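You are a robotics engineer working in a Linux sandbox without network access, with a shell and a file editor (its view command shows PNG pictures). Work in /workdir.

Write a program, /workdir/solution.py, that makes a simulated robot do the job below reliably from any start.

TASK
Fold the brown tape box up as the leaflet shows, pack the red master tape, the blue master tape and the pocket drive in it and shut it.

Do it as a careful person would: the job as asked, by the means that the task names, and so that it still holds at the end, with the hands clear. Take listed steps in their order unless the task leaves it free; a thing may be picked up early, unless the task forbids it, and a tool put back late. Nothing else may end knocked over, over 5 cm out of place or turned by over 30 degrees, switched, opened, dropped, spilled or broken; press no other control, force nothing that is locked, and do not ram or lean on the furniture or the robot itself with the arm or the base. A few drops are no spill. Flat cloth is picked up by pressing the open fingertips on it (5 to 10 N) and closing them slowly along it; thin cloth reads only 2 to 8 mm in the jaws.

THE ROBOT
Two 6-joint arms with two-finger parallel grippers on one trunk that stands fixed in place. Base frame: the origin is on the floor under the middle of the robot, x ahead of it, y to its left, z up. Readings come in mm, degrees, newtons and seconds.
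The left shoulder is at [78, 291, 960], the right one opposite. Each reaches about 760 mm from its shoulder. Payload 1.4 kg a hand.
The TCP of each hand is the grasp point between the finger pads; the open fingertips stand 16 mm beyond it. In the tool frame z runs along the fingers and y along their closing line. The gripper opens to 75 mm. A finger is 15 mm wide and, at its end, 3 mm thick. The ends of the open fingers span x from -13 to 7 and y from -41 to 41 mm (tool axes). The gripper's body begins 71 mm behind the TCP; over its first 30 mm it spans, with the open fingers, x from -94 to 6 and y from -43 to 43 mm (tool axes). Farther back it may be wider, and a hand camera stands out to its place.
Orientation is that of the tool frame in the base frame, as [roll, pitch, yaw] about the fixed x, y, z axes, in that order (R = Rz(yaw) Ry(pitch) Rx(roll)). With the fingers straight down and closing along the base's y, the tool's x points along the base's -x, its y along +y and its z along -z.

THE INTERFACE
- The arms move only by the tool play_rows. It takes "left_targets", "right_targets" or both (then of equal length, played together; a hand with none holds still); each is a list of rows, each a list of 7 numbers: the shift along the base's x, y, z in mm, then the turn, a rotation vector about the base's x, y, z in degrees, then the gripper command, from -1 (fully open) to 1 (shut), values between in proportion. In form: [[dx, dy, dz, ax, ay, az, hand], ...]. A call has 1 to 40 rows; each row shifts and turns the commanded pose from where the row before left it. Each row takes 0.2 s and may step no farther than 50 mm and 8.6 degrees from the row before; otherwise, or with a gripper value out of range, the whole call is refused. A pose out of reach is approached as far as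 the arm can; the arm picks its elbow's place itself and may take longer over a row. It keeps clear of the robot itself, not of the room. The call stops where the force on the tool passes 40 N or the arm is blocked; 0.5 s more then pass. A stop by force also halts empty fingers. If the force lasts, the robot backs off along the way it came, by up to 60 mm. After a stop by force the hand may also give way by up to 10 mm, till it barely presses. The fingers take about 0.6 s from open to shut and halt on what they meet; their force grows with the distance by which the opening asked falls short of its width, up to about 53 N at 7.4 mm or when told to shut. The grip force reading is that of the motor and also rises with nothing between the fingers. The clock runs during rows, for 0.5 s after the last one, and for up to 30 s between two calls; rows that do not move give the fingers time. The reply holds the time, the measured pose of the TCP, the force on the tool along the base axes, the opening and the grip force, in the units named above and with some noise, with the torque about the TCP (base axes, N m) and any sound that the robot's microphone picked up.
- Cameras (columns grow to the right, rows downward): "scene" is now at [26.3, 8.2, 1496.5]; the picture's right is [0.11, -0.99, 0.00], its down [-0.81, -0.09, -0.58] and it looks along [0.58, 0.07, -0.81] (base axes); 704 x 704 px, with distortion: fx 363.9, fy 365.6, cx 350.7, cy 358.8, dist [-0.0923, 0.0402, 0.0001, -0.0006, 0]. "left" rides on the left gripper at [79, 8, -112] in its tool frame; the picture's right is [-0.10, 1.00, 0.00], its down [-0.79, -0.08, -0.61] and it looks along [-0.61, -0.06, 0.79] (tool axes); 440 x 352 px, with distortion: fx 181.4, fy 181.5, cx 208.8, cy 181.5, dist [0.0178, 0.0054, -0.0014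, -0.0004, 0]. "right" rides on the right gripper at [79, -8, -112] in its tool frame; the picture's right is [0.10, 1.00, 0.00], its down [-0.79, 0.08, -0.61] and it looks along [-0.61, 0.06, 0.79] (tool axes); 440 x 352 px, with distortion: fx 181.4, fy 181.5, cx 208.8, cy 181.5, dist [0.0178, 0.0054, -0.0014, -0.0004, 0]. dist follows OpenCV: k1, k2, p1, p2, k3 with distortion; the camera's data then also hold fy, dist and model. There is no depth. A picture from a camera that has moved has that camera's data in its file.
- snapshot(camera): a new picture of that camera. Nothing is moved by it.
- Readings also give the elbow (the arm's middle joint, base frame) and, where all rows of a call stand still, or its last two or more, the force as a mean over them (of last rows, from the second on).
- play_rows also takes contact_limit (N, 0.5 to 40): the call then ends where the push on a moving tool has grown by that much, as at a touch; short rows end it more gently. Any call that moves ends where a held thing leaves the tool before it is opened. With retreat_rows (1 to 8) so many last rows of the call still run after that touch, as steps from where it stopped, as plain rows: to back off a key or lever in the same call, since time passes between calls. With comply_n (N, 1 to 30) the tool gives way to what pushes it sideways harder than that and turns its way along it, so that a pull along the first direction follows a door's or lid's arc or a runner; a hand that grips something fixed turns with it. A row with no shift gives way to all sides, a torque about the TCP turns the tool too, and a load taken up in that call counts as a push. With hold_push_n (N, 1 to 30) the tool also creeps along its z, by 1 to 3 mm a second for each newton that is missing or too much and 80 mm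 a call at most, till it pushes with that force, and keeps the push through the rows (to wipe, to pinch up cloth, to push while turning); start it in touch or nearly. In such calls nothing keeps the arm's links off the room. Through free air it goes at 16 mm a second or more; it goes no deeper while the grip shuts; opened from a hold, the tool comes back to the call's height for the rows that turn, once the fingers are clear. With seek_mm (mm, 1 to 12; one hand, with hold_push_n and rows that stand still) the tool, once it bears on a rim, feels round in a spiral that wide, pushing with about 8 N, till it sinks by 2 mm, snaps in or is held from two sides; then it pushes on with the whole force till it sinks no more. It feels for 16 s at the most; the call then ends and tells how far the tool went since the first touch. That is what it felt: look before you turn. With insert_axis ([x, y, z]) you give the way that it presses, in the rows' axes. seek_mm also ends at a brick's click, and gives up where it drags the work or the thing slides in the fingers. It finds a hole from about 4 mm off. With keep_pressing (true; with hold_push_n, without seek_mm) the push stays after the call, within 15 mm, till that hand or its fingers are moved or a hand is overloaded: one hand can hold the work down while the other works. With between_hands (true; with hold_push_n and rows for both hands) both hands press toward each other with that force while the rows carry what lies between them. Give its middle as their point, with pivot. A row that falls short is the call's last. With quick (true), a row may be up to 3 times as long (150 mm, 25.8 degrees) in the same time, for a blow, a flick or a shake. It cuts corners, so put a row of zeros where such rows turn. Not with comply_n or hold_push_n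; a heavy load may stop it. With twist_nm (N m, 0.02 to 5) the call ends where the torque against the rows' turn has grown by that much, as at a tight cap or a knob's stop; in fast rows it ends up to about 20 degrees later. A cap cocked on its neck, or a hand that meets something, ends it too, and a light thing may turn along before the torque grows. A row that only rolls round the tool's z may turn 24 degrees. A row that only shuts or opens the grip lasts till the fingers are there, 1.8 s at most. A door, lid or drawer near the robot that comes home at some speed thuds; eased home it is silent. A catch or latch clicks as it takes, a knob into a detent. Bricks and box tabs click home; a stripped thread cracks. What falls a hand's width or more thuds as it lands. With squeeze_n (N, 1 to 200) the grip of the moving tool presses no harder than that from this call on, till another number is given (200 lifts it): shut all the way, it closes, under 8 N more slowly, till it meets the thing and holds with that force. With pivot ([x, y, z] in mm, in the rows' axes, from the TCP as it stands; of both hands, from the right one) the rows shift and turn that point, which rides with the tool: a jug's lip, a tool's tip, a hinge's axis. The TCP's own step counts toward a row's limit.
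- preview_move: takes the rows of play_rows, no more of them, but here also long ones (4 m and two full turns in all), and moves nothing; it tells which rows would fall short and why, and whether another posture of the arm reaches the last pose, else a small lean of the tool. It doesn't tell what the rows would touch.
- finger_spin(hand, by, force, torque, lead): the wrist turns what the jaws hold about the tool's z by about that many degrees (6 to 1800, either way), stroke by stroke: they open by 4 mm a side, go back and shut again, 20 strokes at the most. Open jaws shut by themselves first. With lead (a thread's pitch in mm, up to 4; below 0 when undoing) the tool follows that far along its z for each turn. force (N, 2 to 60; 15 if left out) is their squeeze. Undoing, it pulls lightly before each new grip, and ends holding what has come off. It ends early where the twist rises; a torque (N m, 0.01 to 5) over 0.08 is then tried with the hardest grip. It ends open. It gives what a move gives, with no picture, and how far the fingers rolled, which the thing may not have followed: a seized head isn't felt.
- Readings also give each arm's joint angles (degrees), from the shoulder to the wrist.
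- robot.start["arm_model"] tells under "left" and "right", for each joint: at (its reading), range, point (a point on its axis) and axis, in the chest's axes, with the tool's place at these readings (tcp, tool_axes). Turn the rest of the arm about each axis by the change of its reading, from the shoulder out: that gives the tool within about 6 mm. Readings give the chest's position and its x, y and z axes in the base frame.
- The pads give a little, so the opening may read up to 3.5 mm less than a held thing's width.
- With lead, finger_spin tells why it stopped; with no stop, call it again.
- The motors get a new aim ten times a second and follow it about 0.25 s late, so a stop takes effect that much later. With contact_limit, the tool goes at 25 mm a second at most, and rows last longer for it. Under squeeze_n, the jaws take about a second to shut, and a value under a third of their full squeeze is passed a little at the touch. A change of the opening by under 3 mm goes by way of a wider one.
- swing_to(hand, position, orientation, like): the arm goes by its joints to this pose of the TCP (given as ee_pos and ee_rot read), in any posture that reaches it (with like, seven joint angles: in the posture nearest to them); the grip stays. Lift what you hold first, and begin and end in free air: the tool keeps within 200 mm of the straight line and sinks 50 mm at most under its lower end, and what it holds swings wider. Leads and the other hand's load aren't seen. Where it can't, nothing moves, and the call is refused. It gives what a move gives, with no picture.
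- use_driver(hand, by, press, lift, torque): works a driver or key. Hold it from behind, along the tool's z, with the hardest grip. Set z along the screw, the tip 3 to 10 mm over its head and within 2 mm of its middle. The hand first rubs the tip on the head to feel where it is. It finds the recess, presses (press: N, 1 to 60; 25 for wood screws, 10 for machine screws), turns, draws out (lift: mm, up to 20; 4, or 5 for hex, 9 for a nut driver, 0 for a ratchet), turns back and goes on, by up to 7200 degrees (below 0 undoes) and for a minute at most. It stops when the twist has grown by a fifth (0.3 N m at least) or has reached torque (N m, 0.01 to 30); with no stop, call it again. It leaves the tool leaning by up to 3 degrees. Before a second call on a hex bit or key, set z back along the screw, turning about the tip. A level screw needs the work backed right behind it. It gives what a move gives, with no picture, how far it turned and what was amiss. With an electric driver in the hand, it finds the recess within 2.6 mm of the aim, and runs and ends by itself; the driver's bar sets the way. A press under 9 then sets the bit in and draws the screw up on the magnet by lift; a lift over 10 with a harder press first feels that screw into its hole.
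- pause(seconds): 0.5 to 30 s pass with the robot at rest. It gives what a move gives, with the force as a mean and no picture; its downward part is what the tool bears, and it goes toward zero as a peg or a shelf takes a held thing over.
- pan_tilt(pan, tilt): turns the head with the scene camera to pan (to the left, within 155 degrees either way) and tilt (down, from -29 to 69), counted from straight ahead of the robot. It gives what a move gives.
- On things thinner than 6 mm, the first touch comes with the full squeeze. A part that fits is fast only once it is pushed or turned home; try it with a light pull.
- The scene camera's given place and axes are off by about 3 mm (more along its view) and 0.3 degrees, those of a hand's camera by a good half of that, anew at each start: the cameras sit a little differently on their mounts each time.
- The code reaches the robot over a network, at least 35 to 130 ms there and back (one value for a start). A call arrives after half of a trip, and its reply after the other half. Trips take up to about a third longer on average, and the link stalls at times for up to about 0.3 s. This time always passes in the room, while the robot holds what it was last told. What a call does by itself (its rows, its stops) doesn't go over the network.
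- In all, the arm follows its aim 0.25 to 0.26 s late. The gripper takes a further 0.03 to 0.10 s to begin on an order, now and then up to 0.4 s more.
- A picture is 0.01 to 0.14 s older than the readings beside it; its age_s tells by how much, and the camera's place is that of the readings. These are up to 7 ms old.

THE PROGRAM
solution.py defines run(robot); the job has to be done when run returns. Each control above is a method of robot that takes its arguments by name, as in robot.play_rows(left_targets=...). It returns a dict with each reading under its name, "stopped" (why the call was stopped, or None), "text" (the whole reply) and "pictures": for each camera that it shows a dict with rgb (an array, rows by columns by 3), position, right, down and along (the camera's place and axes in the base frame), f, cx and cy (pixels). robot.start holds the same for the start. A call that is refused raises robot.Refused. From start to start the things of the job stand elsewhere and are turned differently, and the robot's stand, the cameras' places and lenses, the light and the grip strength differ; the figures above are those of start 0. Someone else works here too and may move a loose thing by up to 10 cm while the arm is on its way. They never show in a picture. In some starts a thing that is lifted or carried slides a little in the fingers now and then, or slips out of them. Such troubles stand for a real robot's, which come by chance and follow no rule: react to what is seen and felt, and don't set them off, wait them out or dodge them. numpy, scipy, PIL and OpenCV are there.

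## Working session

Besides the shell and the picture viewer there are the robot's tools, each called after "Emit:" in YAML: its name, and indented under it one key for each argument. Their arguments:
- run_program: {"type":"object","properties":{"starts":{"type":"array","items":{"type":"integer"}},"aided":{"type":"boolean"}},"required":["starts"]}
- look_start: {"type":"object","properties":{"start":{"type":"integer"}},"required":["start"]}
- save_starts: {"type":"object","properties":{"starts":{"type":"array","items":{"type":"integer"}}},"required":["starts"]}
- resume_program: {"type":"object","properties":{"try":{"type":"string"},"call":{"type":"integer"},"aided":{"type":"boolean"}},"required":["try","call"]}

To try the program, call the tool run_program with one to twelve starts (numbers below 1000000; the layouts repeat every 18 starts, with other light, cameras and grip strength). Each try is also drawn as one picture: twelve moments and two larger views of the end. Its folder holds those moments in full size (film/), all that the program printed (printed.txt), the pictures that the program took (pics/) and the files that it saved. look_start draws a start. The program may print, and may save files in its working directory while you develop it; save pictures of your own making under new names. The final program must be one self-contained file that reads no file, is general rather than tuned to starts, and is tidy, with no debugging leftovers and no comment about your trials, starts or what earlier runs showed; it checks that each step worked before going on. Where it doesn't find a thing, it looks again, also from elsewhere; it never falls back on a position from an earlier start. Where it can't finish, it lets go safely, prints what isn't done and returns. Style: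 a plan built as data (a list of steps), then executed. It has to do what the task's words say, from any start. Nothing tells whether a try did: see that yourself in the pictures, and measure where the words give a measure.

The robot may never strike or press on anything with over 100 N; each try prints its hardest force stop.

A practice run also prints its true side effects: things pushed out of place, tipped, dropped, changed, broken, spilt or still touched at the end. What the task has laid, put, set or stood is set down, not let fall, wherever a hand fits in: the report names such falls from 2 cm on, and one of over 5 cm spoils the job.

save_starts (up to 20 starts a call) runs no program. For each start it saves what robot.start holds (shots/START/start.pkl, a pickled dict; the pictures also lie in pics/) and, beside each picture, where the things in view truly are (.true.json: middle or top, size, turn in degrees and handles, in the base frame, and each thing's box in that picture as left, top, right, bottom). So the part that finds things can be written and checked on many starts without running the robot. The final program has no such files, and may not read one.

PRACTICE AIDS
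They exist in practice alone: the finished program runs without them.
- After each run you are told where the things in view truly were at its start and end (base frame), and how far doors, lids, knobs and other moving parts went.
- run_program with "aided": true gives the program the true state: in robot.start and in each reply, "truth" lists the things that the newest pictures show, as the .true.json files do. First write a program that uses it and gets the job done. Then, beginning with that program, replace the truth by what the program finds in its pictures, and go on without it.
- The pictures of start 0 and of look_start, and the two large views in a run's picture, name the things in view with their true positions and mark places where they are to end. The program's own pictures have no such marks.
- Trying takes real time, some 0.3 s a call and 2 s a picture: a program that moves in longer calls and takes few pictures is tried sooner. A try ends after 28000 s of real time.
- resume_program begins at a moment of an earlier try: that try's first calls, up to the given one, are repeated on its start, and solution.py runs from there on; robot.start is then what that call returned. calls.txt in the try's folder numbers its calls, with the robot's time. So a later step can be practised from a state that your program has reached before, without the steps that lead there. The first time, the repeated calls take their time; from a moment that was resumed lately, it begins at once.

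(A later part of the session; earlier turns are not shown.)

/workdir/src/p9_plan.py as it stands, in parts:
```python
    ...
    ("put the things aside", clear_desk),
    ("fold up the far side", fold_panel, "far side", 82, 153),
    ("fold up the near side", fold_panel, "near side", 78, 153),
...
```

Emit:
run_program:
  starts: [73,77,78,80,82,85]
  aided: true

```text
start 73: the program ran to its end; ended at 1165 s after 602 calls; force stops 1, the hardest at 40 N; side effects: none; picture: runs/056_start73/film.png
truly, at the start (base frame, mm): brown tape box middle [331.0, 238.0, 751.0], turned -1.0 degrees; master tape middle [309.0, -217.0, 758.0], turned -99.0 degrees; brown tape box inside top [331.0, 239.0, 753.0], turned -1.0 degrees; master tape middle [509.0, -84.0, 758.0], turned -125.0 degrees; pocket drive middle [659.0, -80.0, 758.0], turned -162.0 degrees; brown tape box front wall middle [328.0, 115.0, 751.0], turned to -0.0 degrees (shut 90.0, open 0.0); brown tape box right side middle [448.0, 235.0, 751.0], turned to 0.0 degrees (shut 90.0, open 0.0); brown tape box wall top middle [328.0, 87.0, 751.0], turned to -0.0 degrees (shut 90.0, open 0.0); brown tape box left side middle [214.0, 241.0, 751.0], turned to 0.0 degrees (shut 90.0, open 0.0); brown tape box right front ear middle [445.0, 112.0, 751.0], turned to -0.0 degrees (shut 90.0, open 0.0); brown tape box inner wall middle [327.0, 58.0, 751.0], turned to 0.0 degrees (shut 90.0, open 0.0); brown tape box left front ear middle [211.0, 118.0, 751.0], turned to -0.0 degrees (shut 90.0, open 0.0); brown tape box back wall middle [334.0, 360.0, 751.0], turned to -0.0 degrees (shut 90.0, open 0.0); brown tape box right back ear middle [451.0, 357.0, 751.0], turned to 0.0 degrees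 (shut 90.0, open 0.0); brown tape box left back ear middle [217.0, 362.0, 751.0], turned to 0.0 degrees (shut 90.0, open 0.0); brown tape box lid middle [337.0, 477.0, 751.0], turned to 0.0 degrees (shut 90.0, open 0.0)
truly, at the end (base frame, mm): brown tape box middle [399.0, 12.0, 751.0], turned 0.0 degrees; master tape middle [434.0, -19.0, 761.0], turned -90.0 degrees; brown tape box inside top [399.0, 14.0, 753.0], turned 0.0 degrees; master tape middle [359.0, -18.0, 761.0], turned -90.0 degrees; pocket drive middle [393.0, 61.0, 761.0], turned 179.0 degrees; brown tape box left back ear middle [337.0, 106.0, 777.0], turned to 89.5 degrees (shut 90.0, open 0.0)
truly, parts that move: brown tape box front wall turns from 90 (shut) to 0 (open) degrees: -0 at the start, -1.8 to 91.2 on the way, 89.5 at the end; brown tape box right side turns from 90 (shut) to 0 (open) degrees: 0 at the start, 0 to 141.5 on the way, 89.6 at the end; brown tape box wall top turns from 90 (shut) to 0 (open) degrees: -0 at the start, -0.2 to 98.2 on the way, 80.8 at the end; brown tape box left side turns from 90 (shut) to 0 (open) degrees: 0 at the start, 0 to 145.1 on the way, 90 at the end; brown tape box right front ear turns from 90 (shut) to 0 (open) degrees: -0 at the start, -9.5 to 152.3 on the way, 89.6 at the end; brown tape box inner wall turns from 90 (shut) to 0 (open) degrees: 0 at the start, 0 to 111.6 on the way, 98.3 at the end; brown tape box left front ear turns from 90 (shut) to 0 (open) degrees: -0 at the start, -23.9 to 151.8 on the way, 89.6 at the end; brown tape box back wall turns from 90 (shut) to 0 (open) degrees: -0 at the start, -1.8 to 90.5 on the way, 87.6 at the end
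The box is folded, packed and shut.

start 77: the program ran to its end; ended at 1233 s after 642 calls; force stops 0; side effects: none; picture: runs/056_start77/film.png
truly, at the start (base frame, mm): brown tape box middle [461.0, 178.0, 751.0], turned -19.0 degrees; master tape middle [380.0, -98.0, 758.0], turned 16.0 degrees; brown tape box inside top [461.0, 180.0, 753.0], turned -19.0 degrees; master tape middle [622.0, -43.0, 758.0], turned -172.0 degrees; pocket drive middle [559.0, -135.0, 758.0], turned -16.0 degrees; brown tape box left side middle [350.0, 217.0, 751.0], turned to 0.0 degrees (shut 90.0, open 0.0); brown tape box left front ear middle [310.0, 101.0, 751.0], turned to -0.0 degrees (shut 90.0, open 0.0); brown tape box left back ear middle [390.0, 332.0, 751.0], turned to 0.0 degrees (shut 90.0, open 0.0); brown tape box inner wall middle [402.0, 9.0, 751.0], turned to 0.0 degrees (shut 90.0, open 0.0); brown tape box front wall middle [420.0, 63.0, 751.0], turned to -0.0 degrees (shut 90.0, open 0.0); brown tape box wall top middle [411.0, 36.0, 751.0], turned to 0.0 degrees (shut 90.0, open 0.0); brown tape box back wall middle [501.0, 294.0, 751.0], turned to -0.0 degrees (shut 90.0, open 0.0); brown tape box right side middle [571.0, 140.0, 751.0], turned to 0.0 degrees (shut 90.0, open 0.0); brown tape box right front ear middle [531.0, 24.0, 751.0], turned to -0.0 degrees (shut 90.0, open 0.0); brown tape box left lid wing middle [439.0, 443.0, 751.0], turned to 0.0 degrees (shut 90.0, open 0.0); brown tape box right back ear middle [611.0, 255.0, 751.0], turned to 0.0 degrees (shut 90.0, open 0.0)
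truly, at the end (base frame, mm): brown tape box middle [397.0, 8.0, 751.0], turned -1.0 degrees; master tape middle [432.0, -22.0, 761.0], turned 89.0 degrees; brown tape box inside top [397.0, 9.0, 753.0], turned -1.0 degrees; master tape middle [356.0, -26.0, 761.0], turned -92.0 degrees; pocket drive middle [393.0, 58.0, 761.0], turned -1.0 degrees; brown tape box left back ear middle [335.0, 102.0, 777.0], turned to 89.5 degrees (shut 90.0, open 0.0)
truly, parts that move: brown tape box left side turns from 90 (shut) to 0 (open) degrees: 0 at the start, 0 to 143.9 on the way, 90 at the end; brown tape box left front ear turns from 90 (shut) to 0 (open) degrees: -0 at the start, -19.5 to 152.2 on the way, 89.6 at the end; brown tape box left back ear turns from 90 (shut) to 0 (open) degrees: 0 at the start, -19.4 to 165.3 on the way, 89.5 at the end; brown tape box inner wall turns from 90 (shut) to 0 (open) degrees: 0 at the start, 0 to 109.7 on the way, 96.2 at the end; brown tape box front wall turns from 90 (shut) to 0 (open) degrees: -0 at the start, -2.1 to 91 on the way, 89.5 at the end; brown tape box wall top turns from 90 (shut) to 0 (open) degrees: 0 at the start, -0.2 to 98.5 on the way, 82.9 at the end; brown tape box back wall turns from 90 (shut) to 0 (open) degrees: -0 at the start, -2.2 to 90.5 on the way, 88.4 at the end; brown tape box right side turns from 90 (shut) to 0 (open) degrees: 0 at the start, 0 to 133.2 on the way, 89.6 at the end
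The box is folded, packed and shut.

start 78: the program ran to its end; ended at 1245 s after 635 calls; force stops 0; side effects: none; picture: runs/056_start78/film.png
truly, at the start (base frame, mm): brown tape box middle [478.0, 157.0, 751.0], turned 3.0 degrees; master tape middle [557.0, -254.0, 758.0], turned -25.0 degrees; brown tape box inside top [478.0, 159.0, 753.0], turned 3.0 degrees; master tape middle [648.0, -42.0, 758.0], turned 125.0 degrees; pocket drive middle [460.0, -130.0, 758.0], turned -90.0 degrees; brown tape box left side middle [361.0, 150.0, 751.0], turned to 0.0 degrees (shut 90.0, open 0.0); brown tape box left front ear middle [368.0, 28.0, 751.0], turned to -0.0 degrees (shut 90.0, open 0.0); brown tape box left back ear middle [354.0, 272.0, 751.0], turned to 0.0 degrees (shut 90.0, open 0.0); brown tape box front wall middle [485.0, 35.0, 751.0], turned to -0.0 degrees (shut 90.0, open 0.0); brown tape box wall top middle [487.0, 7.0, 751.0], turned to -0.0 degrees (shut 90.0, open 0.0); brown tape box back wall middle [471.0, 279.0, 751.0], turned to -0.0 degrees (shut 90.0, open 0.0); brown tape box inner wall middle [489.0, -22.0, 751.0], turned to 0.0 degrees (shut 90.0, open 0.0); brown tape box left lid wing middle [356.0, 393.0, 751.0], turned to 0.0 degrees (shut 90.0, open 0.0); brown tape box right side middle [595.0, 164.0, 751.0], turned to 0.0 degrees (shut 90.0, open 0.0); brown tape box right front ear middle [602.0, 42.0, 751.0], turned to -0.0 degrees (shut 90.0, open 0.0); brown tape box lid middle [464.0, 396.0, 751.0], turned to 0.0 degrees (shut 90.0, open 0.0)
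truly, at the end (base frame, mm): brown tape box middle [426.0, 13.0, 751.0], turned -1.0 degrees; master tape middle [458.0, -22.0, 761.0], turned 89.0 degrees; brown tape box inside top [426.0, 15.0, 753.0], turned -1.0 degrees; master tape middle [384.0, -18.0, 761.0], turned 89.0 degrees; pocket drive middle [424.0, 65.0, 761.0], turned -2.0 degrees; brown tape box left back ear middle [364.0, 107.0, 777.0], turned to 89.6 degrees (shut 90.0, open 0.0)
truly, parts that move: brown tape box left side turns from 90 (shut) to 0 (open) degrees: 0 at the start, 0 to 138.3 on the way, 89.6 at the end; brown tape box left front ear turns from 90 (shut) to 0 (open) degrees: -0 at the start, -7.6 to 151.2 on the way, 89.6 at the end; brown tape box left back ear turns from 90 (shut) to 0 (open) degrees: 0 at the start, -7.6 to 165 on the way, 89.6 at the end; brown tape box front wall turns from 90 (shut) to 0 (open) degrees: -0 at the start, -6.7 to 91.3 on the way, 89.5 at the end; brown tape box wall top turns from 90 (shut) to 0 (open) degrees: -0 at the start, -0.2 to 98.3 on the way, 81.5 at the end; brown tape box back wall turns from 90 (shut) to 0 (open) degrees: -0 at the start, -0.6 to 90.5 on the way, 87.7 at the end; brown tape box inner wall turns from 90 (shut) to 0 (open) degrees: 0 at the start, 0 to 109.5 on the way, 97.6 at the end; brown tape box left lid wing turns from 90 (shut) to 0 (open) degrees: 0 at the start, 0 to 157.8 on the way, 90.3 at the end
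The box is folded, packed and shut.

start 80: the program ran to its end; ended at 1332 s after 700 calls; force stops 2, the hardest at 40 N; side effects: none; picture: runs/056_start80/film.png
truly, at the start (base frame, mm): brown tape box middle [341.0, 257.0, 751.0], turned 13.0 degrees; master tape middle [255.0, -68.0, 758.0], turned -76.0 degrees; brown tape box inside top [340.0, 258.0, 753.0], turned 13.0 degrees; master tape middle [389.0, -7.0, 758.0], turned 40.0 degrees; pocket drive middle [542.0, -41.0, 758.0], turned 97.0 degrees; brown tape box left side middle [226.0, 231.0, 751.0], turned to 0.0 degrees (shut 90.0, open 0.0); brown tape box back wall middle [314.0, 376.0, 751.0], turned to -0.0 degrees (shut 90.0, open 0.0); brown tape box left back ear middle [200.0, 350.0, 751.0], turned to 0.0 degrees (shut 90.0, open 0.0); brown tape box left front ear middle [253.0, 112.0, 751.0], turned to -0.0 degrees (shut 90.0, open 0.0); brown tape box inner wall middle [380.0, 82.0, 751.0], turned to -0.0 degrees (shut 90.0, open 0.0); brown tape box wall top middle [374.0, 109.0, 751.0], turned to -0.0 degrees (shut 90.0, open 0.0); brown tape box front wall middle [367.0, 137.0, 751.0], turned to -0.0 degrees (shut 90.0, open 0.0); brown tape box right side middle [455.0, 282.0, 751.0], turned to 0.0 degrees (shut 90.0, open 0.0); brown tape box right back ear middle [428.0, 401.0, 751.0], turned to 0.0 degrees (shut 90.0, open 0.0); brown tape box lid middle [288.0, 490.0, 751.0], turned to 0.0 degrees (shut 90.0, open 0.0); brown tape box left lid wing middle [183.0, 470.0, 751.0], turned to 0.0 degrees (shut 90.0, open 0.0)
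truly, at the end (base frame, mm): brown tape box middle [404.0, 3.0, 751.0], turned -1.0 degrees; master tape middle [441.0, -30.0, 761.0], turned 88.0 degrees; brown tape box inside top [404.0, 5.0, 753.0], turned -1.0 degrees; master tape middle [365.0, -30.0, 761.0], turned 87.0 degrees; pocket drive middle [399.0, 53.0, 761.0], turned 179.0 degrees; brown tape box left back ear middle [343.0, 97.0, 777.0], turned to 89.5 degrees (shut 90.0, open 0.0)
truly, parts that move: brown tape box left side turns from 90 (shut) to 0 (open) degrees: 0 at the start, 0 to 147 on the way, 90.8 at the end; brown tape box back wall turns from 90 (shut) to 0 (open) degrees: -0 at the start, -0.6 to 90.5 on the way, 87.8 at the end; brown tape box left back ear turns from 90 (shut) to 0 (open) degrees: 0 at the start, -27.9 to 164.9 on the way, 89.5 at the end; brown tape box left front ear turns from 90 (shut) to 0 (open) degrees: -0 at the start, -27.9 to 150.5 on the way, 89.6 at the end; brown tape box inner wall turns from 90 (shut) to 0 (open) degrees: -0 at the start, -0.1 to 110.7 on the way, 97.8 at the end; brown tape box wall top turns from 90 (shut) to 0 (open) degrees: -0 at the start, -0.2 to 98.1 on the way, 81.3 at the end; brown tape box front wall turns from 90 (shut) to 0 (open) degrees: -0 at the start, -4.3 to 91.2 on the way, 89.5 at the end; brown tape box right side turns from 90 (shut) to 0 (open) degrees: 0 at the start, 0 to 144.4 on the way, 89.6 at the end
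The box is folded, packed and shut.

start 82: the program ran to its end; ended at 1185 s after 667 calls; force stops 3, the hardest at 40 N; side effects: none; picture: runs/056_start82/film.png
truly, at the start (base frame, mm): brown tape box middle [530.0, 78.0, 751.0], turned 27.0 degrees; master tape middle [407.0, -374.0, 758.0], turned -90.0 degrees; brown tape box inside top [529.0, 80.0, 753.0], turned 27.0 degrees; master tape middle [476.0, -271.0, 758.0], turned -92.0 degrees; pocket drive middle [603.0, -180.0, 758.0], turned 155.0 degrees; brown tape box left back ear middle [370.0, 132.0, 751.0], turned to 0.0 degrees (shut 90.0, open 0.0); brown tape box left side middle [426.0, 24.0, 751.0], turned to 0.0 degrees (shut 90.0, open 0.0); brown tape box left lid wing middle [322.0, 244.0, 751.0], turned to 0.0 degrees (shut 90.0, open 0.0); brown tape box back wall middle [473.0, 187.0, 751.0], turned to -0.0 degrees (shut 90.0, open 0.0); brown tape box left front ear middle [482.0, -84.0, 751.0], turned to -0.0 degrees (shut 90.0, open 0.0); brown tape box lid middle [419.0, 291.0, 751.0], turned to 0.0 degrees (shut 90.0, open 0.0); brown tape box front wall middle [586.0, -30.0, 751.0], turned to -0.0 degrees (shut 90.0, open 0.0); brown tape box lid flap middle [367.0, 390.0, 751.0], turned to 0.0 degrees (shut 90.0, open 0.0); brown tape box inner wall middle [612.0, -81.0, 751.0], turned to -0.0 degrees (shut 90.0, open 0.0); brown tape box wall top middle [599.0, -56.0, 751.0], turned to -0.0 degrees (shut 90.0, open 0.0); brown tape box right back ear middle [577.0, 240.0, 751.0], turned to 0.0 degrees (shut 90.0, open 0.0)
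truly, at the end (base frame, mm): brown tape box middle [394.0, 12.0, 751.0], turned -1.0 degrees; master tape middle [429.0, -25.0, 761.0], turned -90.0 degrees; brown tape box inside top [394.0, 14.0, 753.0], turned -1.0 degrees; master tape middle [352.0, -20.0, 761.0], turned -92.0 degrees; pocket drive middle [389.0, 64.0, 761.0], turned 179.0 degrees; brown tape box left back ear middle [333.0, 107.0, 777.0], turned to 89.5 degrees (shut 90.0, open 0.0)
truly, parts that move: brown tape box left back ear turns from 90 (shut) to 0 (open) degrees: 0 at the start, -27.7 to 165.2 on the way, 89.5 at the end; brown tape box left side turns from 90 (shut) to 0 (open) degrees: 0 at the start, 0 to 146.3 on the way, 90.1 at the end; brown tape box left lid wing turns from 90 (shut) to 0 (open) degrees: 0 at the start, 0 to 155.2 on the way, 89.1 at the end; brown tape box back wall turns from 90 (shut) to 0 (open) degrees: -0 at the start, -1.2 to 90.5 on the way, 87.6 at the end; brown tape box left front ear turns from 90 (shut) to 0 (open) degrees: -0 at the start, -27.8 to 151.3 on the way, 89.6 at the end; brown tape box lid turns from 90 (shut) to 0 (open) degrees: 0 at the start, -1.1 to 94.5 on the way, 94.4 at the end; brown tape box front wall turns from 90 (shut) to 0 (open) degrees: -0 at the start, -5 to 91.2 on the way, 89.5 at the end; brown tape box lid flap turns from 90 (shut) to 0 (open) degrees: 0 at the start, 0 to 122.3 on the way, 85.4 at the end
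trouble: the things could not be put aside
The box is folded, packed and shut.

start 85: the program ran to its end; ended at 1046 s after 532 calls; force stops 0; side effects: none; picture: runs/056_start85/film.png
truly, at the start (base frame, mm): brown tape box middle [535.0, 28.0, 752.0], turned 28.0 degrees; master tape middle [396.0, -310.0, 758.0], turned 153.0 degrees; brown tape box inside top [534.0, 29.0, 753.0], turned 28.0 degrees; master tape middle [507.0, -436.0, 758.0], turned 161.0 degrees; pocket drive middle [591.0, -269.0, 758.0], turned -122.0 degrees; brown tape box left back ear middle [374.0, 79.0, 752.0], turned to -0.0 degrees (shut 90.0, open 0.0); brown tape box left side middle [432.0, -28.0, 752.0], turned to -0.0 degrees (shut 90.0, open 0.0); brown tape box left lid wing middle [326.0, 191.0, 751.0], turned to 0.0 degrees (shut 90.0, open 0.0); brown tape box left front ear middle [490.0, -136.0, 752.0], turned to 0.0 degrees (shut 90.0, open 0.0); brown tape box back wall middle [477.0, 135.0, 752.0], turned to -0.1 degrees (shut 90.0, open 0.0); brown tape box lid middle [422.0, 238.0, 751.0], turned to 0.1 degrees (shut 90.0, open 0.0); brown tape box lid flap middle [368.0, 337.0, 751.0], turned to -0.0 degrees (shut 90.0, open 0.0); brown tape box front wall middle [593.0, -80.0, 752.0], turned to 0.0 degrees (shut 90.0, open 0.0); brown tape box inner wall middle [620.0, -130.0, 752.0], turned to 0.0 degrees (shut 90.0, open 0.0); brown tape box wall top middle [607.0, -105.0, 752.0], turned to 0.0 degrees (shut 90.0, open 0.0); brown tape box right back ear middle [580.0, 191.0, 752.0], turned to -0.0 degrees (shut 90.0, open 0.0)
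truly, at the end (base frame, mm): brown tape box middle [403.0, 15.0, 751.0], turned -2.0 degrees; master tape middle [437.0, -17.0, 761.0], turned -91.0 degrees; brown tape box inside top [403.0, 16.0, 753.0], turned -2.0 degrees; master tape middle [361.0, -15.0, 761.0], turned -91.0 degrees; pocket drive middle [398.0, 65.0, 761.0], turned 178.0 degrees; brown tape box lid flap middle [412.0, 345.0, 814.0], turned to 70.0 degrees (shut 90.0, open 0.0); brown tape box wall top middle [400.0, -79.0, 803.0], turned to 82.7 degrees (shut 90.0, open 0.0); brown tape box inner wall middle [400.0, -75.0, 778.0], turned to 96.4 degrees (shut 90.0, open 0.0); brown tape box front wall middle [400.0, -82.0, 777.0], turned to 89.5 degrees (shut 90.0, open 0.0); brown tape box left front ear middle [338.0, -77.0, 777.0], turned to 89.6 degrees (shut 90.0, open 0.0); brown tape box right front ear middle [463.0, -80.0, 777.0], turned to 89.6 degrees (shut 90.0, open 0.0); brown tape box lid middle [410.0, 252.0, 778.0], turned to -2.0 degrees (shut 90.0, open 0.0); brown tape box right lid wing middle [496.0, 249.0, 798.0], turned to 92.8 degrees (shut 90.0, open 0.0); brown tape box left side middle [311.0, 17.0, 777.0], turned to 89.3 degrees (shut 90.0, open 0.0); brown tape box left lid wing middle [322.0, 254.0, 798.0], turned to 88.7 degrees (shut 90.0, open 0.0); brown tape box right side middle [495.0, 12.0, 777.0], turned to 89.5 degrees (shut 90.0, open 0.0)
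truly, parts that move: brown tape box left back ear turns from 90 (shut) to 0 (open) degrees: -0 at the start, -10.8 to 164.8 on the way, 92.8 at the end; brown tape box left side turns from 90 (shut) to 0 (open) degrees: -0 at the start, -0 to 141.6 on the way, 89.3 at the end; brown tape box left lid wing turns from 90 (shut) to 0 (open) degrees: 0 at the start, 0 to 153.3 on the way, 88.7 at the end; brown tape box left front ear turns from 90 (shut) to 0 (open) degrees: 0 at the start, -10.6 to 150.9 on the way, 89.6 at the end; brown tape box back wall turns from 90 (shut) to 0 (open) degrees: -0.1 at the start, -1.5 to 14.1 on the way, 14.1 at the end; brown tape box lid turns from 90 (shut) to 0 (open) degrees: 0.1 at the start, -2 to 13.1 on the way, -2 at the end; brown tape box lid flap turns from 90 (shut) to 0 (open) degrees: -0 at the start, -0 to 124 on the way, 70 at the end; brown tape box front wall turns from 90 (shut) to 0 (open) degrees: 0 at the start, -1.2 to 91.2 on the way, 89.5 at the end
trouble: a move was stopped: stopped in row 12 (left hand): the arm was blocked; the commanded pose is now the measured one
trouble: a move was stopped: stopped in row 6 (left hand): the arm was blocked; the commanded pose is now the measured one
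trouble: a move was stopped: stopped in row 11 (left hand): the arm was blocked; the commanded pose is now the measured one
Not done: shut the lid (a move was stopped: stopped in row 11 (left hand): the arm was blocked; the commanded pose is now the measured one).
```

```bash
cd /workdir; for s in 73 77 78 80 82 85; do echo == $s; grep -h "=====\|TROUBLE\|Traceback\|END\|wall [0-9]" runs/056_start$s/log.txt | cut -c1-130 | sed 's/===== //' | tr '\n' ';' | sed 's/fold up the//g'; echo; done
```

```text
== 73
#0 find the box and the things t=0 box(331,238,0)-1/0 ;#16 put the things aside t=25 ;#90  far side t=203 ;#149  near side t=318 box(357,164,0)-1/0 fS=84;#230 fold in the ears t=454 box(403,139,0)25/0 nS=84 nFE=-6 nBE=-6;#277 roll and lock the front wall t=578 ;#338  far wing t=678 box(392,135,0)9/0 ;#405  near wing t=805 fW=90;#462  flap t=912 box(447,7,1)11/0 nW=90;#501 pack the red tape t=984 fl=70;#528 pack the blue tape t=1030 ;#547 pack the pocket drive t=1063 box(398,17,0)0/0 nS=90;#566 shut the lid t=1095 ;#602 END nBE=90;#602 wall 914 sim 1165.2;
== 77
#0 find the box and the things t=0 box(461,178,0)-19/0 ;#16 put the things aside t=24 ;#85  far side t=174 ;#171  near side t=339 box(344,161,0)-26/0 fS=83;#257 fold in the ears t=495 nS=84 nFE=-6 nBE=-6;#304 roll and lock the front wall t=618 ;#367  far wing t=721 box(383,131,0)5/0 ;#429  near wing t=835 fW=88;#494  flap t=956 ;#541 pack the red tape t=1049 ;#568 pack the blue tape t=1099 ;#587 pack the pocket drive t=1130 ;#606 shut the lid t=1161 ;#642 END nBE=90;#642 wall 963 sim 1232.6;
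== 78
#0 find the box and the things t=0 box(478,157,0)3/0 ;#16 put the things aside t=26 ;#64  far side t=142 ;#133  near side t=284 box(408,141,1)-1/0 fS=85 fFE=-7 fBE=-7;#237 fold in the ears t=469 box(461,135,0)23/0 nS=79 nFE=-0 nBE=-0;#281 roll and lock the front wall t=594 ;#324  far wing t=669 ;#398  near wing t=814 IW=98 fW=88;#496  flap t=982 box(516,-2,1)7/0 nW=91;#532 pack the red tape t=1054 fl=66;#559 pack the blue tape t=1105 ;#578 pack the pocket drive t=1138 box(426,15,0)0/0 ;#597 shut the lid t=1170 ;#635 END nBE=90;#635 wall 957 sim 1244.4;
== 80
#0 find the box and the things t=0 box(341,257,0)13/0 ;#16 put the things aside t=25 ;#87  far side t=189 ;#170  near side t=344 box(369,173,0)12/0 fS=81 fBE=-5 fFE=-5;#245 fold in the ears t=473 nS=85 nBE=-8 nFE=-8;#292 roll and lock the front wall t=599 ;#356  far wing t=702 ;#474  near wing t=908 fW=91;#542  flap t=1038 nW=87;#589 pack the red tape t=1126 box(415,16,1)4/0 fl=68;#616 pack the blue tape t=1174 ;#635 pack the pocket drive t=1208 ;#664 shut the lid t=1258 ;#700 END nBE=90;#700 wall 1033 sim 1331.7;
== 82
#0 find the box and the things t=0 box(530,78,0)27/0 ;#16 put the things aside t=24 ;#72 TROUBLE the things could not be put aside box(524,87,0)25/0 ;#90  far side t=139 ;#161  near side t=272 box(399,128,1)20/0 fBE=-2 fFE=-2 fS=82;#259 fold in the ears t=426 nFE=-9 fS=82;#306 roll and lock the front wall t=550 ;#368  far wing t=651 box(382,139,0)5/0 ;#448  near wing t=789 fW=90;#519  flap t=917 nW=90;#566 pack the red tape t=1003 box(407,14,0)4/0 fl=69;#593 pack the blue tape t=1054 ;#612 pack the pocket drive t=1085 box(393,19,0)0/0 ;#631 shut the lid t=1116 ;#667 END nBE=90;#667 wall 957 sim 1185.0;
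== 85
#0 find the box and the things t=0 box(535,28,1)28/0 ;#16 put the things aside t=26 ;#26  far side t=54 ;#95  near side t=198 box(407,130,0)24/0 fBE=-11 fFE=-11 fS=85;#164 fold in the ears t=323 nBE=1 nS=80 nFE=1;#208 roll and lock the front wall t=447 ;#259  far wing t=526 box(399,133,0)4/0 ;#333  near wing t=664 fW=93;#390  flap t=772 nW=89;#429 pack the red tape t=846 fl=70;#456 pack the blue tape t=899 ;#475 pack the pocket drive t=932 ;#494 shut the lid t=966 ;#507 TROUBLE a move was stopped: stopped in row 12 (left hand): the arm was blocked; the commanded pose is now the measured one bo;#512 TROUBLE a move was stopped: stopped in row 6 (left hand): the arm was blocked; the commanded pose is now the measured one ;#530 TROUBLE a move was stopped: stopped in row 11 (left hand): the arm was blocked; the commanded pose is now the measured one ;#532 END ;#532 wall 828 sim 1045.7;
```

View /workdir/runs/056_start77/film.png

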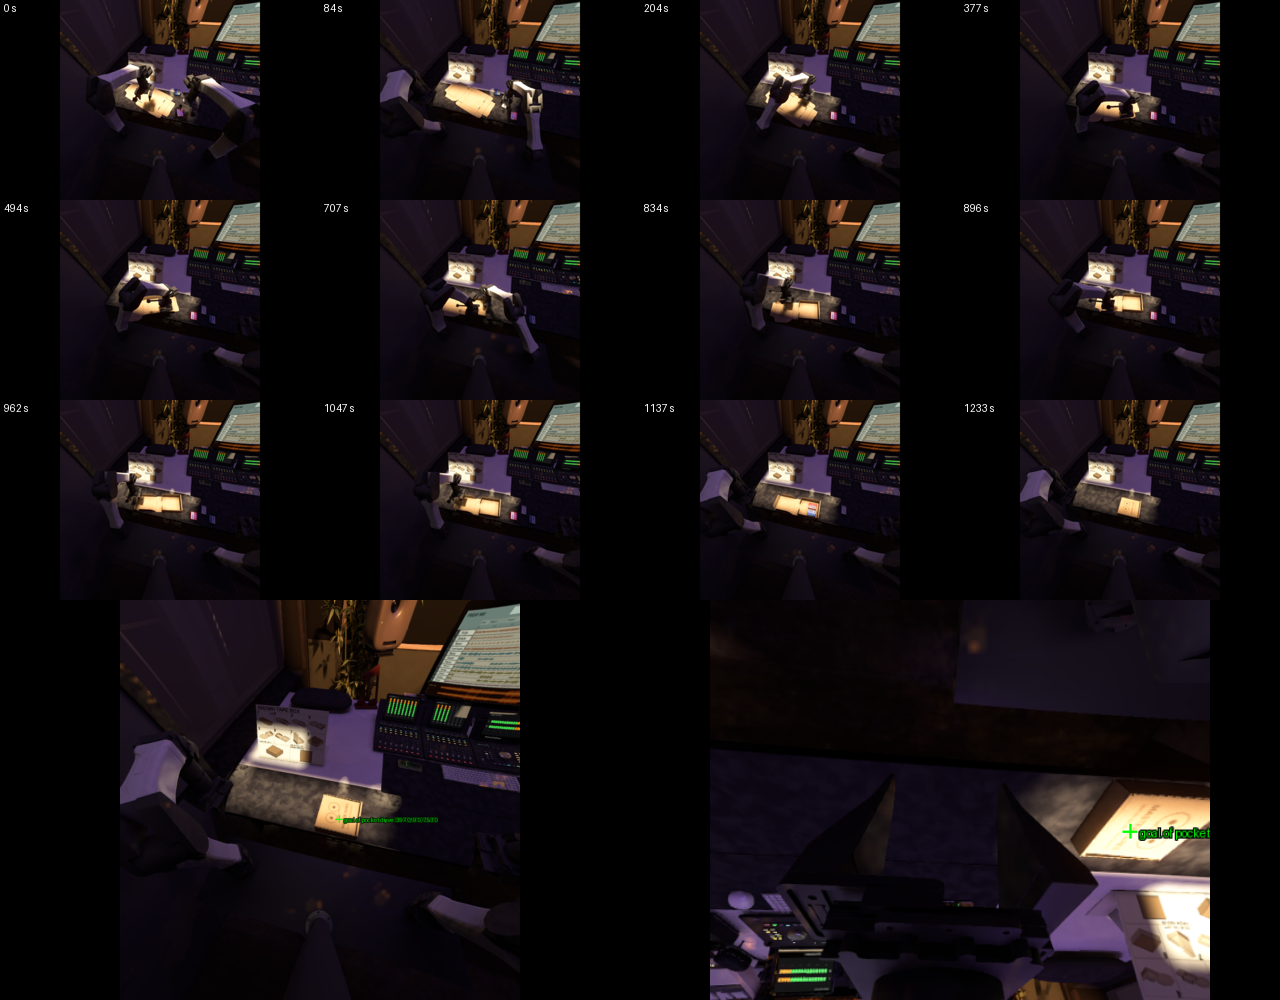

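```bash
cd /workdir; awk '/===== shut/,/END/' runs/056_start85/log.txt | cut -c1-200; python3 dev/calls.py 56 85:498-531 | cut -c1-190 | grep " l "; echo; awk '/===== put/,/===== fold up the far side/' runs/056_start82/log.txt | cut -c1-150
```

```text
#494 ===== shut the lid t=966 
#497 look r    0.80 0.86 s2 n315 d[-3.1 -2.4  0.7] IW:72/97 WT:20/82
#498 clamp r want [  0 -94  32] is [  0 -96  29] F [1 0 8] w9 box(400,16,0)-1/0  
#501 look l    0.85 0.91 s4 n316 d[-2.5 -4.7  0.4] IW:73/98 WT:20/83
#502 flap up l want [-20 222 207] is [-24 226 205] F [ 1  1 -1] w2 box(399,17,1)0/0 lid=13 fl=64 
#503 flap off l want [-20 317 147] is [-23 318 147] F [ 0 -1 -1] w40 box(402,18,0)-1/0 lid=-1 fl=70 
#504   (the arm was blocked; the comm)
#507 TROUBLE a move was stopped: stopped in row 12 (left hand): the arm was blocked; the commanded pose is now the measured one box(402,19,0)-1/0 
#510   (the arm was blocked; the comma)
#512 TROUBLE a move was stopped: stopped in row 6 (left hand): the arm was blocked; the commanded pose is now the measured one 
#520 look r    0.79 0.86 s1 n322 d[-3.4 -3.1 -0.2] IW:73/97 WT:19/82
#521 clamp r want [  0 -94  32] is [ -3 -95  29] F [0 0 8] w9 box(402,18,0)-1/0 BW=14 
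#524 look l    0.65 0.84 s0 n309 d[-2.8 -2.1 -0.2] IW:73/97 WT:19/83
#525 flap up l want [-20 222 208] is [-21 224 208] F [1 1 0] w0 box(403,15,0)-2/0 lid=10 fl=77 
#526 flap off l want [-20 320 147] is [-21 323 147] F [-1  0 -1] w40 lid=-2 fl=70 
#527   (the arm was blocked; the comm)
#530 TROUBLE a move was stopped: stopped in row 11 (left hand): the arm was blocked; the commanded pose is now the measured one 
#532 END 
85 #499 l 8/8  tip [-23 353  67] q [-19  35  96  57  73 -24] ord-q [ 0  1 -1  1  0  0] lag [ 4 -1 -2] F [-2  0  0] w44
85 #502 l 34/34  tip [-24 226 205] q [ 26  28  78  85 124  23] ord-q [ 1  0 -1  0  0  0] lag [ 3 -5  5] F [ 2  1 -1] w2
85 #503 l 14/14  tip [-23 318 147] q [-3 22 93 65 92 -8] ord-q [ 0  1 -2  1  0  0] lag [ 4 -1  3] F [ 0  0 -1] w40
85 #504 l 12/17  the arm was blocked;  tip [  7 346  91] q [-24  54  69  84  50 -45] ord-q [-8 13 -4  1 -5 -5] lag [-19  34 -61] F [2 0 0] w0
85 #510 l 6/13 the arm was blocked; t tip [-53 365 160] q [-26  28  88  79  62 -41] ord-q [ -4 -17  11   0  12   1] lag [-64  27  36] F [-1 -1 -1] w43
85 #515 l 10/10  tip [-214  427  240] q [-37  -9 107  84  92 -40] ord-q [0 0 0 0 0 0] lag [-1  0  0] F [0 0 1] w75
85 #522 l 8/8  tip [-22 355  64] q [-20  40  90  61  71 -26] ord-q [0 0 0 0 0 0] lag [2 1 0] F [-2  0 -1] w44
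85 #525 l 34/34  tip [-21 224 208] q [ 25  29  75  85 122  20] ord-q [0 0 0 0 0 0] lag [ 1 -2  2] F [1 1 0] w0
85 #526 l 14/14  tip [-21 323 147] q [ -6  25  89  67  90 -11] ord-q [ 0  0  0  0 -1  0] lag [ 2 -2  3] F [-1  0 -1] w40
85 #527 l 11/16  the arm was blocked;  tip [ 10 345  93] q [-24  55  66  84  51 -44] ord-q [-9 12 -2  0 -5 -5] lag [-22  35 -63] F [ 0 -1  1] w0

#16 ===== put the things aside t=24 
#19 item r pocket drive 0.50 [ 590. -156.   68.] [-13.  24. -87.]
#22 item r pocket drive 0.55 [ 595. -185.  155.] [-8.3 -5.3  0. ]
#25 item r pocket drive 0.47 [ 588. -162.   70.] [-14.9  18.1 -85. ]
#28 item r pocket drive 0.48 [ 598. -190.  129.] [ -5.4  -9.6 -26. ]
#31 item r pocket drive 0.47 [ 588. -166.   69.] [-15.3  13.5 -86. ]
#34 item r pocket drive 0.53 [ 598. -187.  159.] [-4.6 -6.7  4. ]
#37 item r pocket drive 0.46 [ 601. -193.  156.] [ -2.4 -12.7   1. ]
#38   drag pocket drive [ 601. -193.  156.] [-90.   0.   0.]
#39 slid r want [ 522 -193   16] is [ 512 -187   -3] F [8 1 6] w0  
#44 item s pocket drive 0.45 [ 601. -250.  136.] [  2.1  -7.8 -18. ]
#44   dragged pocket drive [ 601. -250.  136.]
#47 item r pocket drive 0.42 [ 585. -224.   69.] [-14.3  17.8 -85. ]
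#50 item r pocket drive 0.55 [ 596. -249.  154.] [-2.9 -7.   0. ]
#53 item r pocket drive 0.48 [ 584. -223.   69.] [-15.1  18.5 -85. ]
#56 item r pocket drive 0.50 [ 594. -252.  152.] [-4.9 -9.8 -2. ]
#59 item r pocket drive 0.46 [ 583. -227.   66.] [-16.5  14.5 -88. ]
#62 item r pocket drive 0.50 [ 586. -263.  128.] [-12.7 -20.5 -26. ]
#65 item r pocket drive 0.47 [ 596. -254.  155.] [ -2.8 -11.8   1. ]
#66   drag pocket drive [ 596. -254.  155.] [-88.  88.   0.]
#67 slid r want [ 516 -173   16] is [ 504 -164   12] F [ 2 -3 14] w0 box(524,87,1)25/0  
#72   dragged pocket drive [ 507. -152.  154.]
#72 TROUBLE the things could not be put aside box(524,87,0)25/0 
#80 item r pocket drive 0.69 [ 504. -154.  154.] [-1.3 -3.8  0. ]
#83 grasp r want [-122 -207    6] is [-123 -207    4] F [2 0 1] w49 box(524,88,0)25/0  
#86 put r want [-266 -222    6] is [-269 -222    4] F [1 0 2] w49  
#90 ===== fold up the far side t=139 
```

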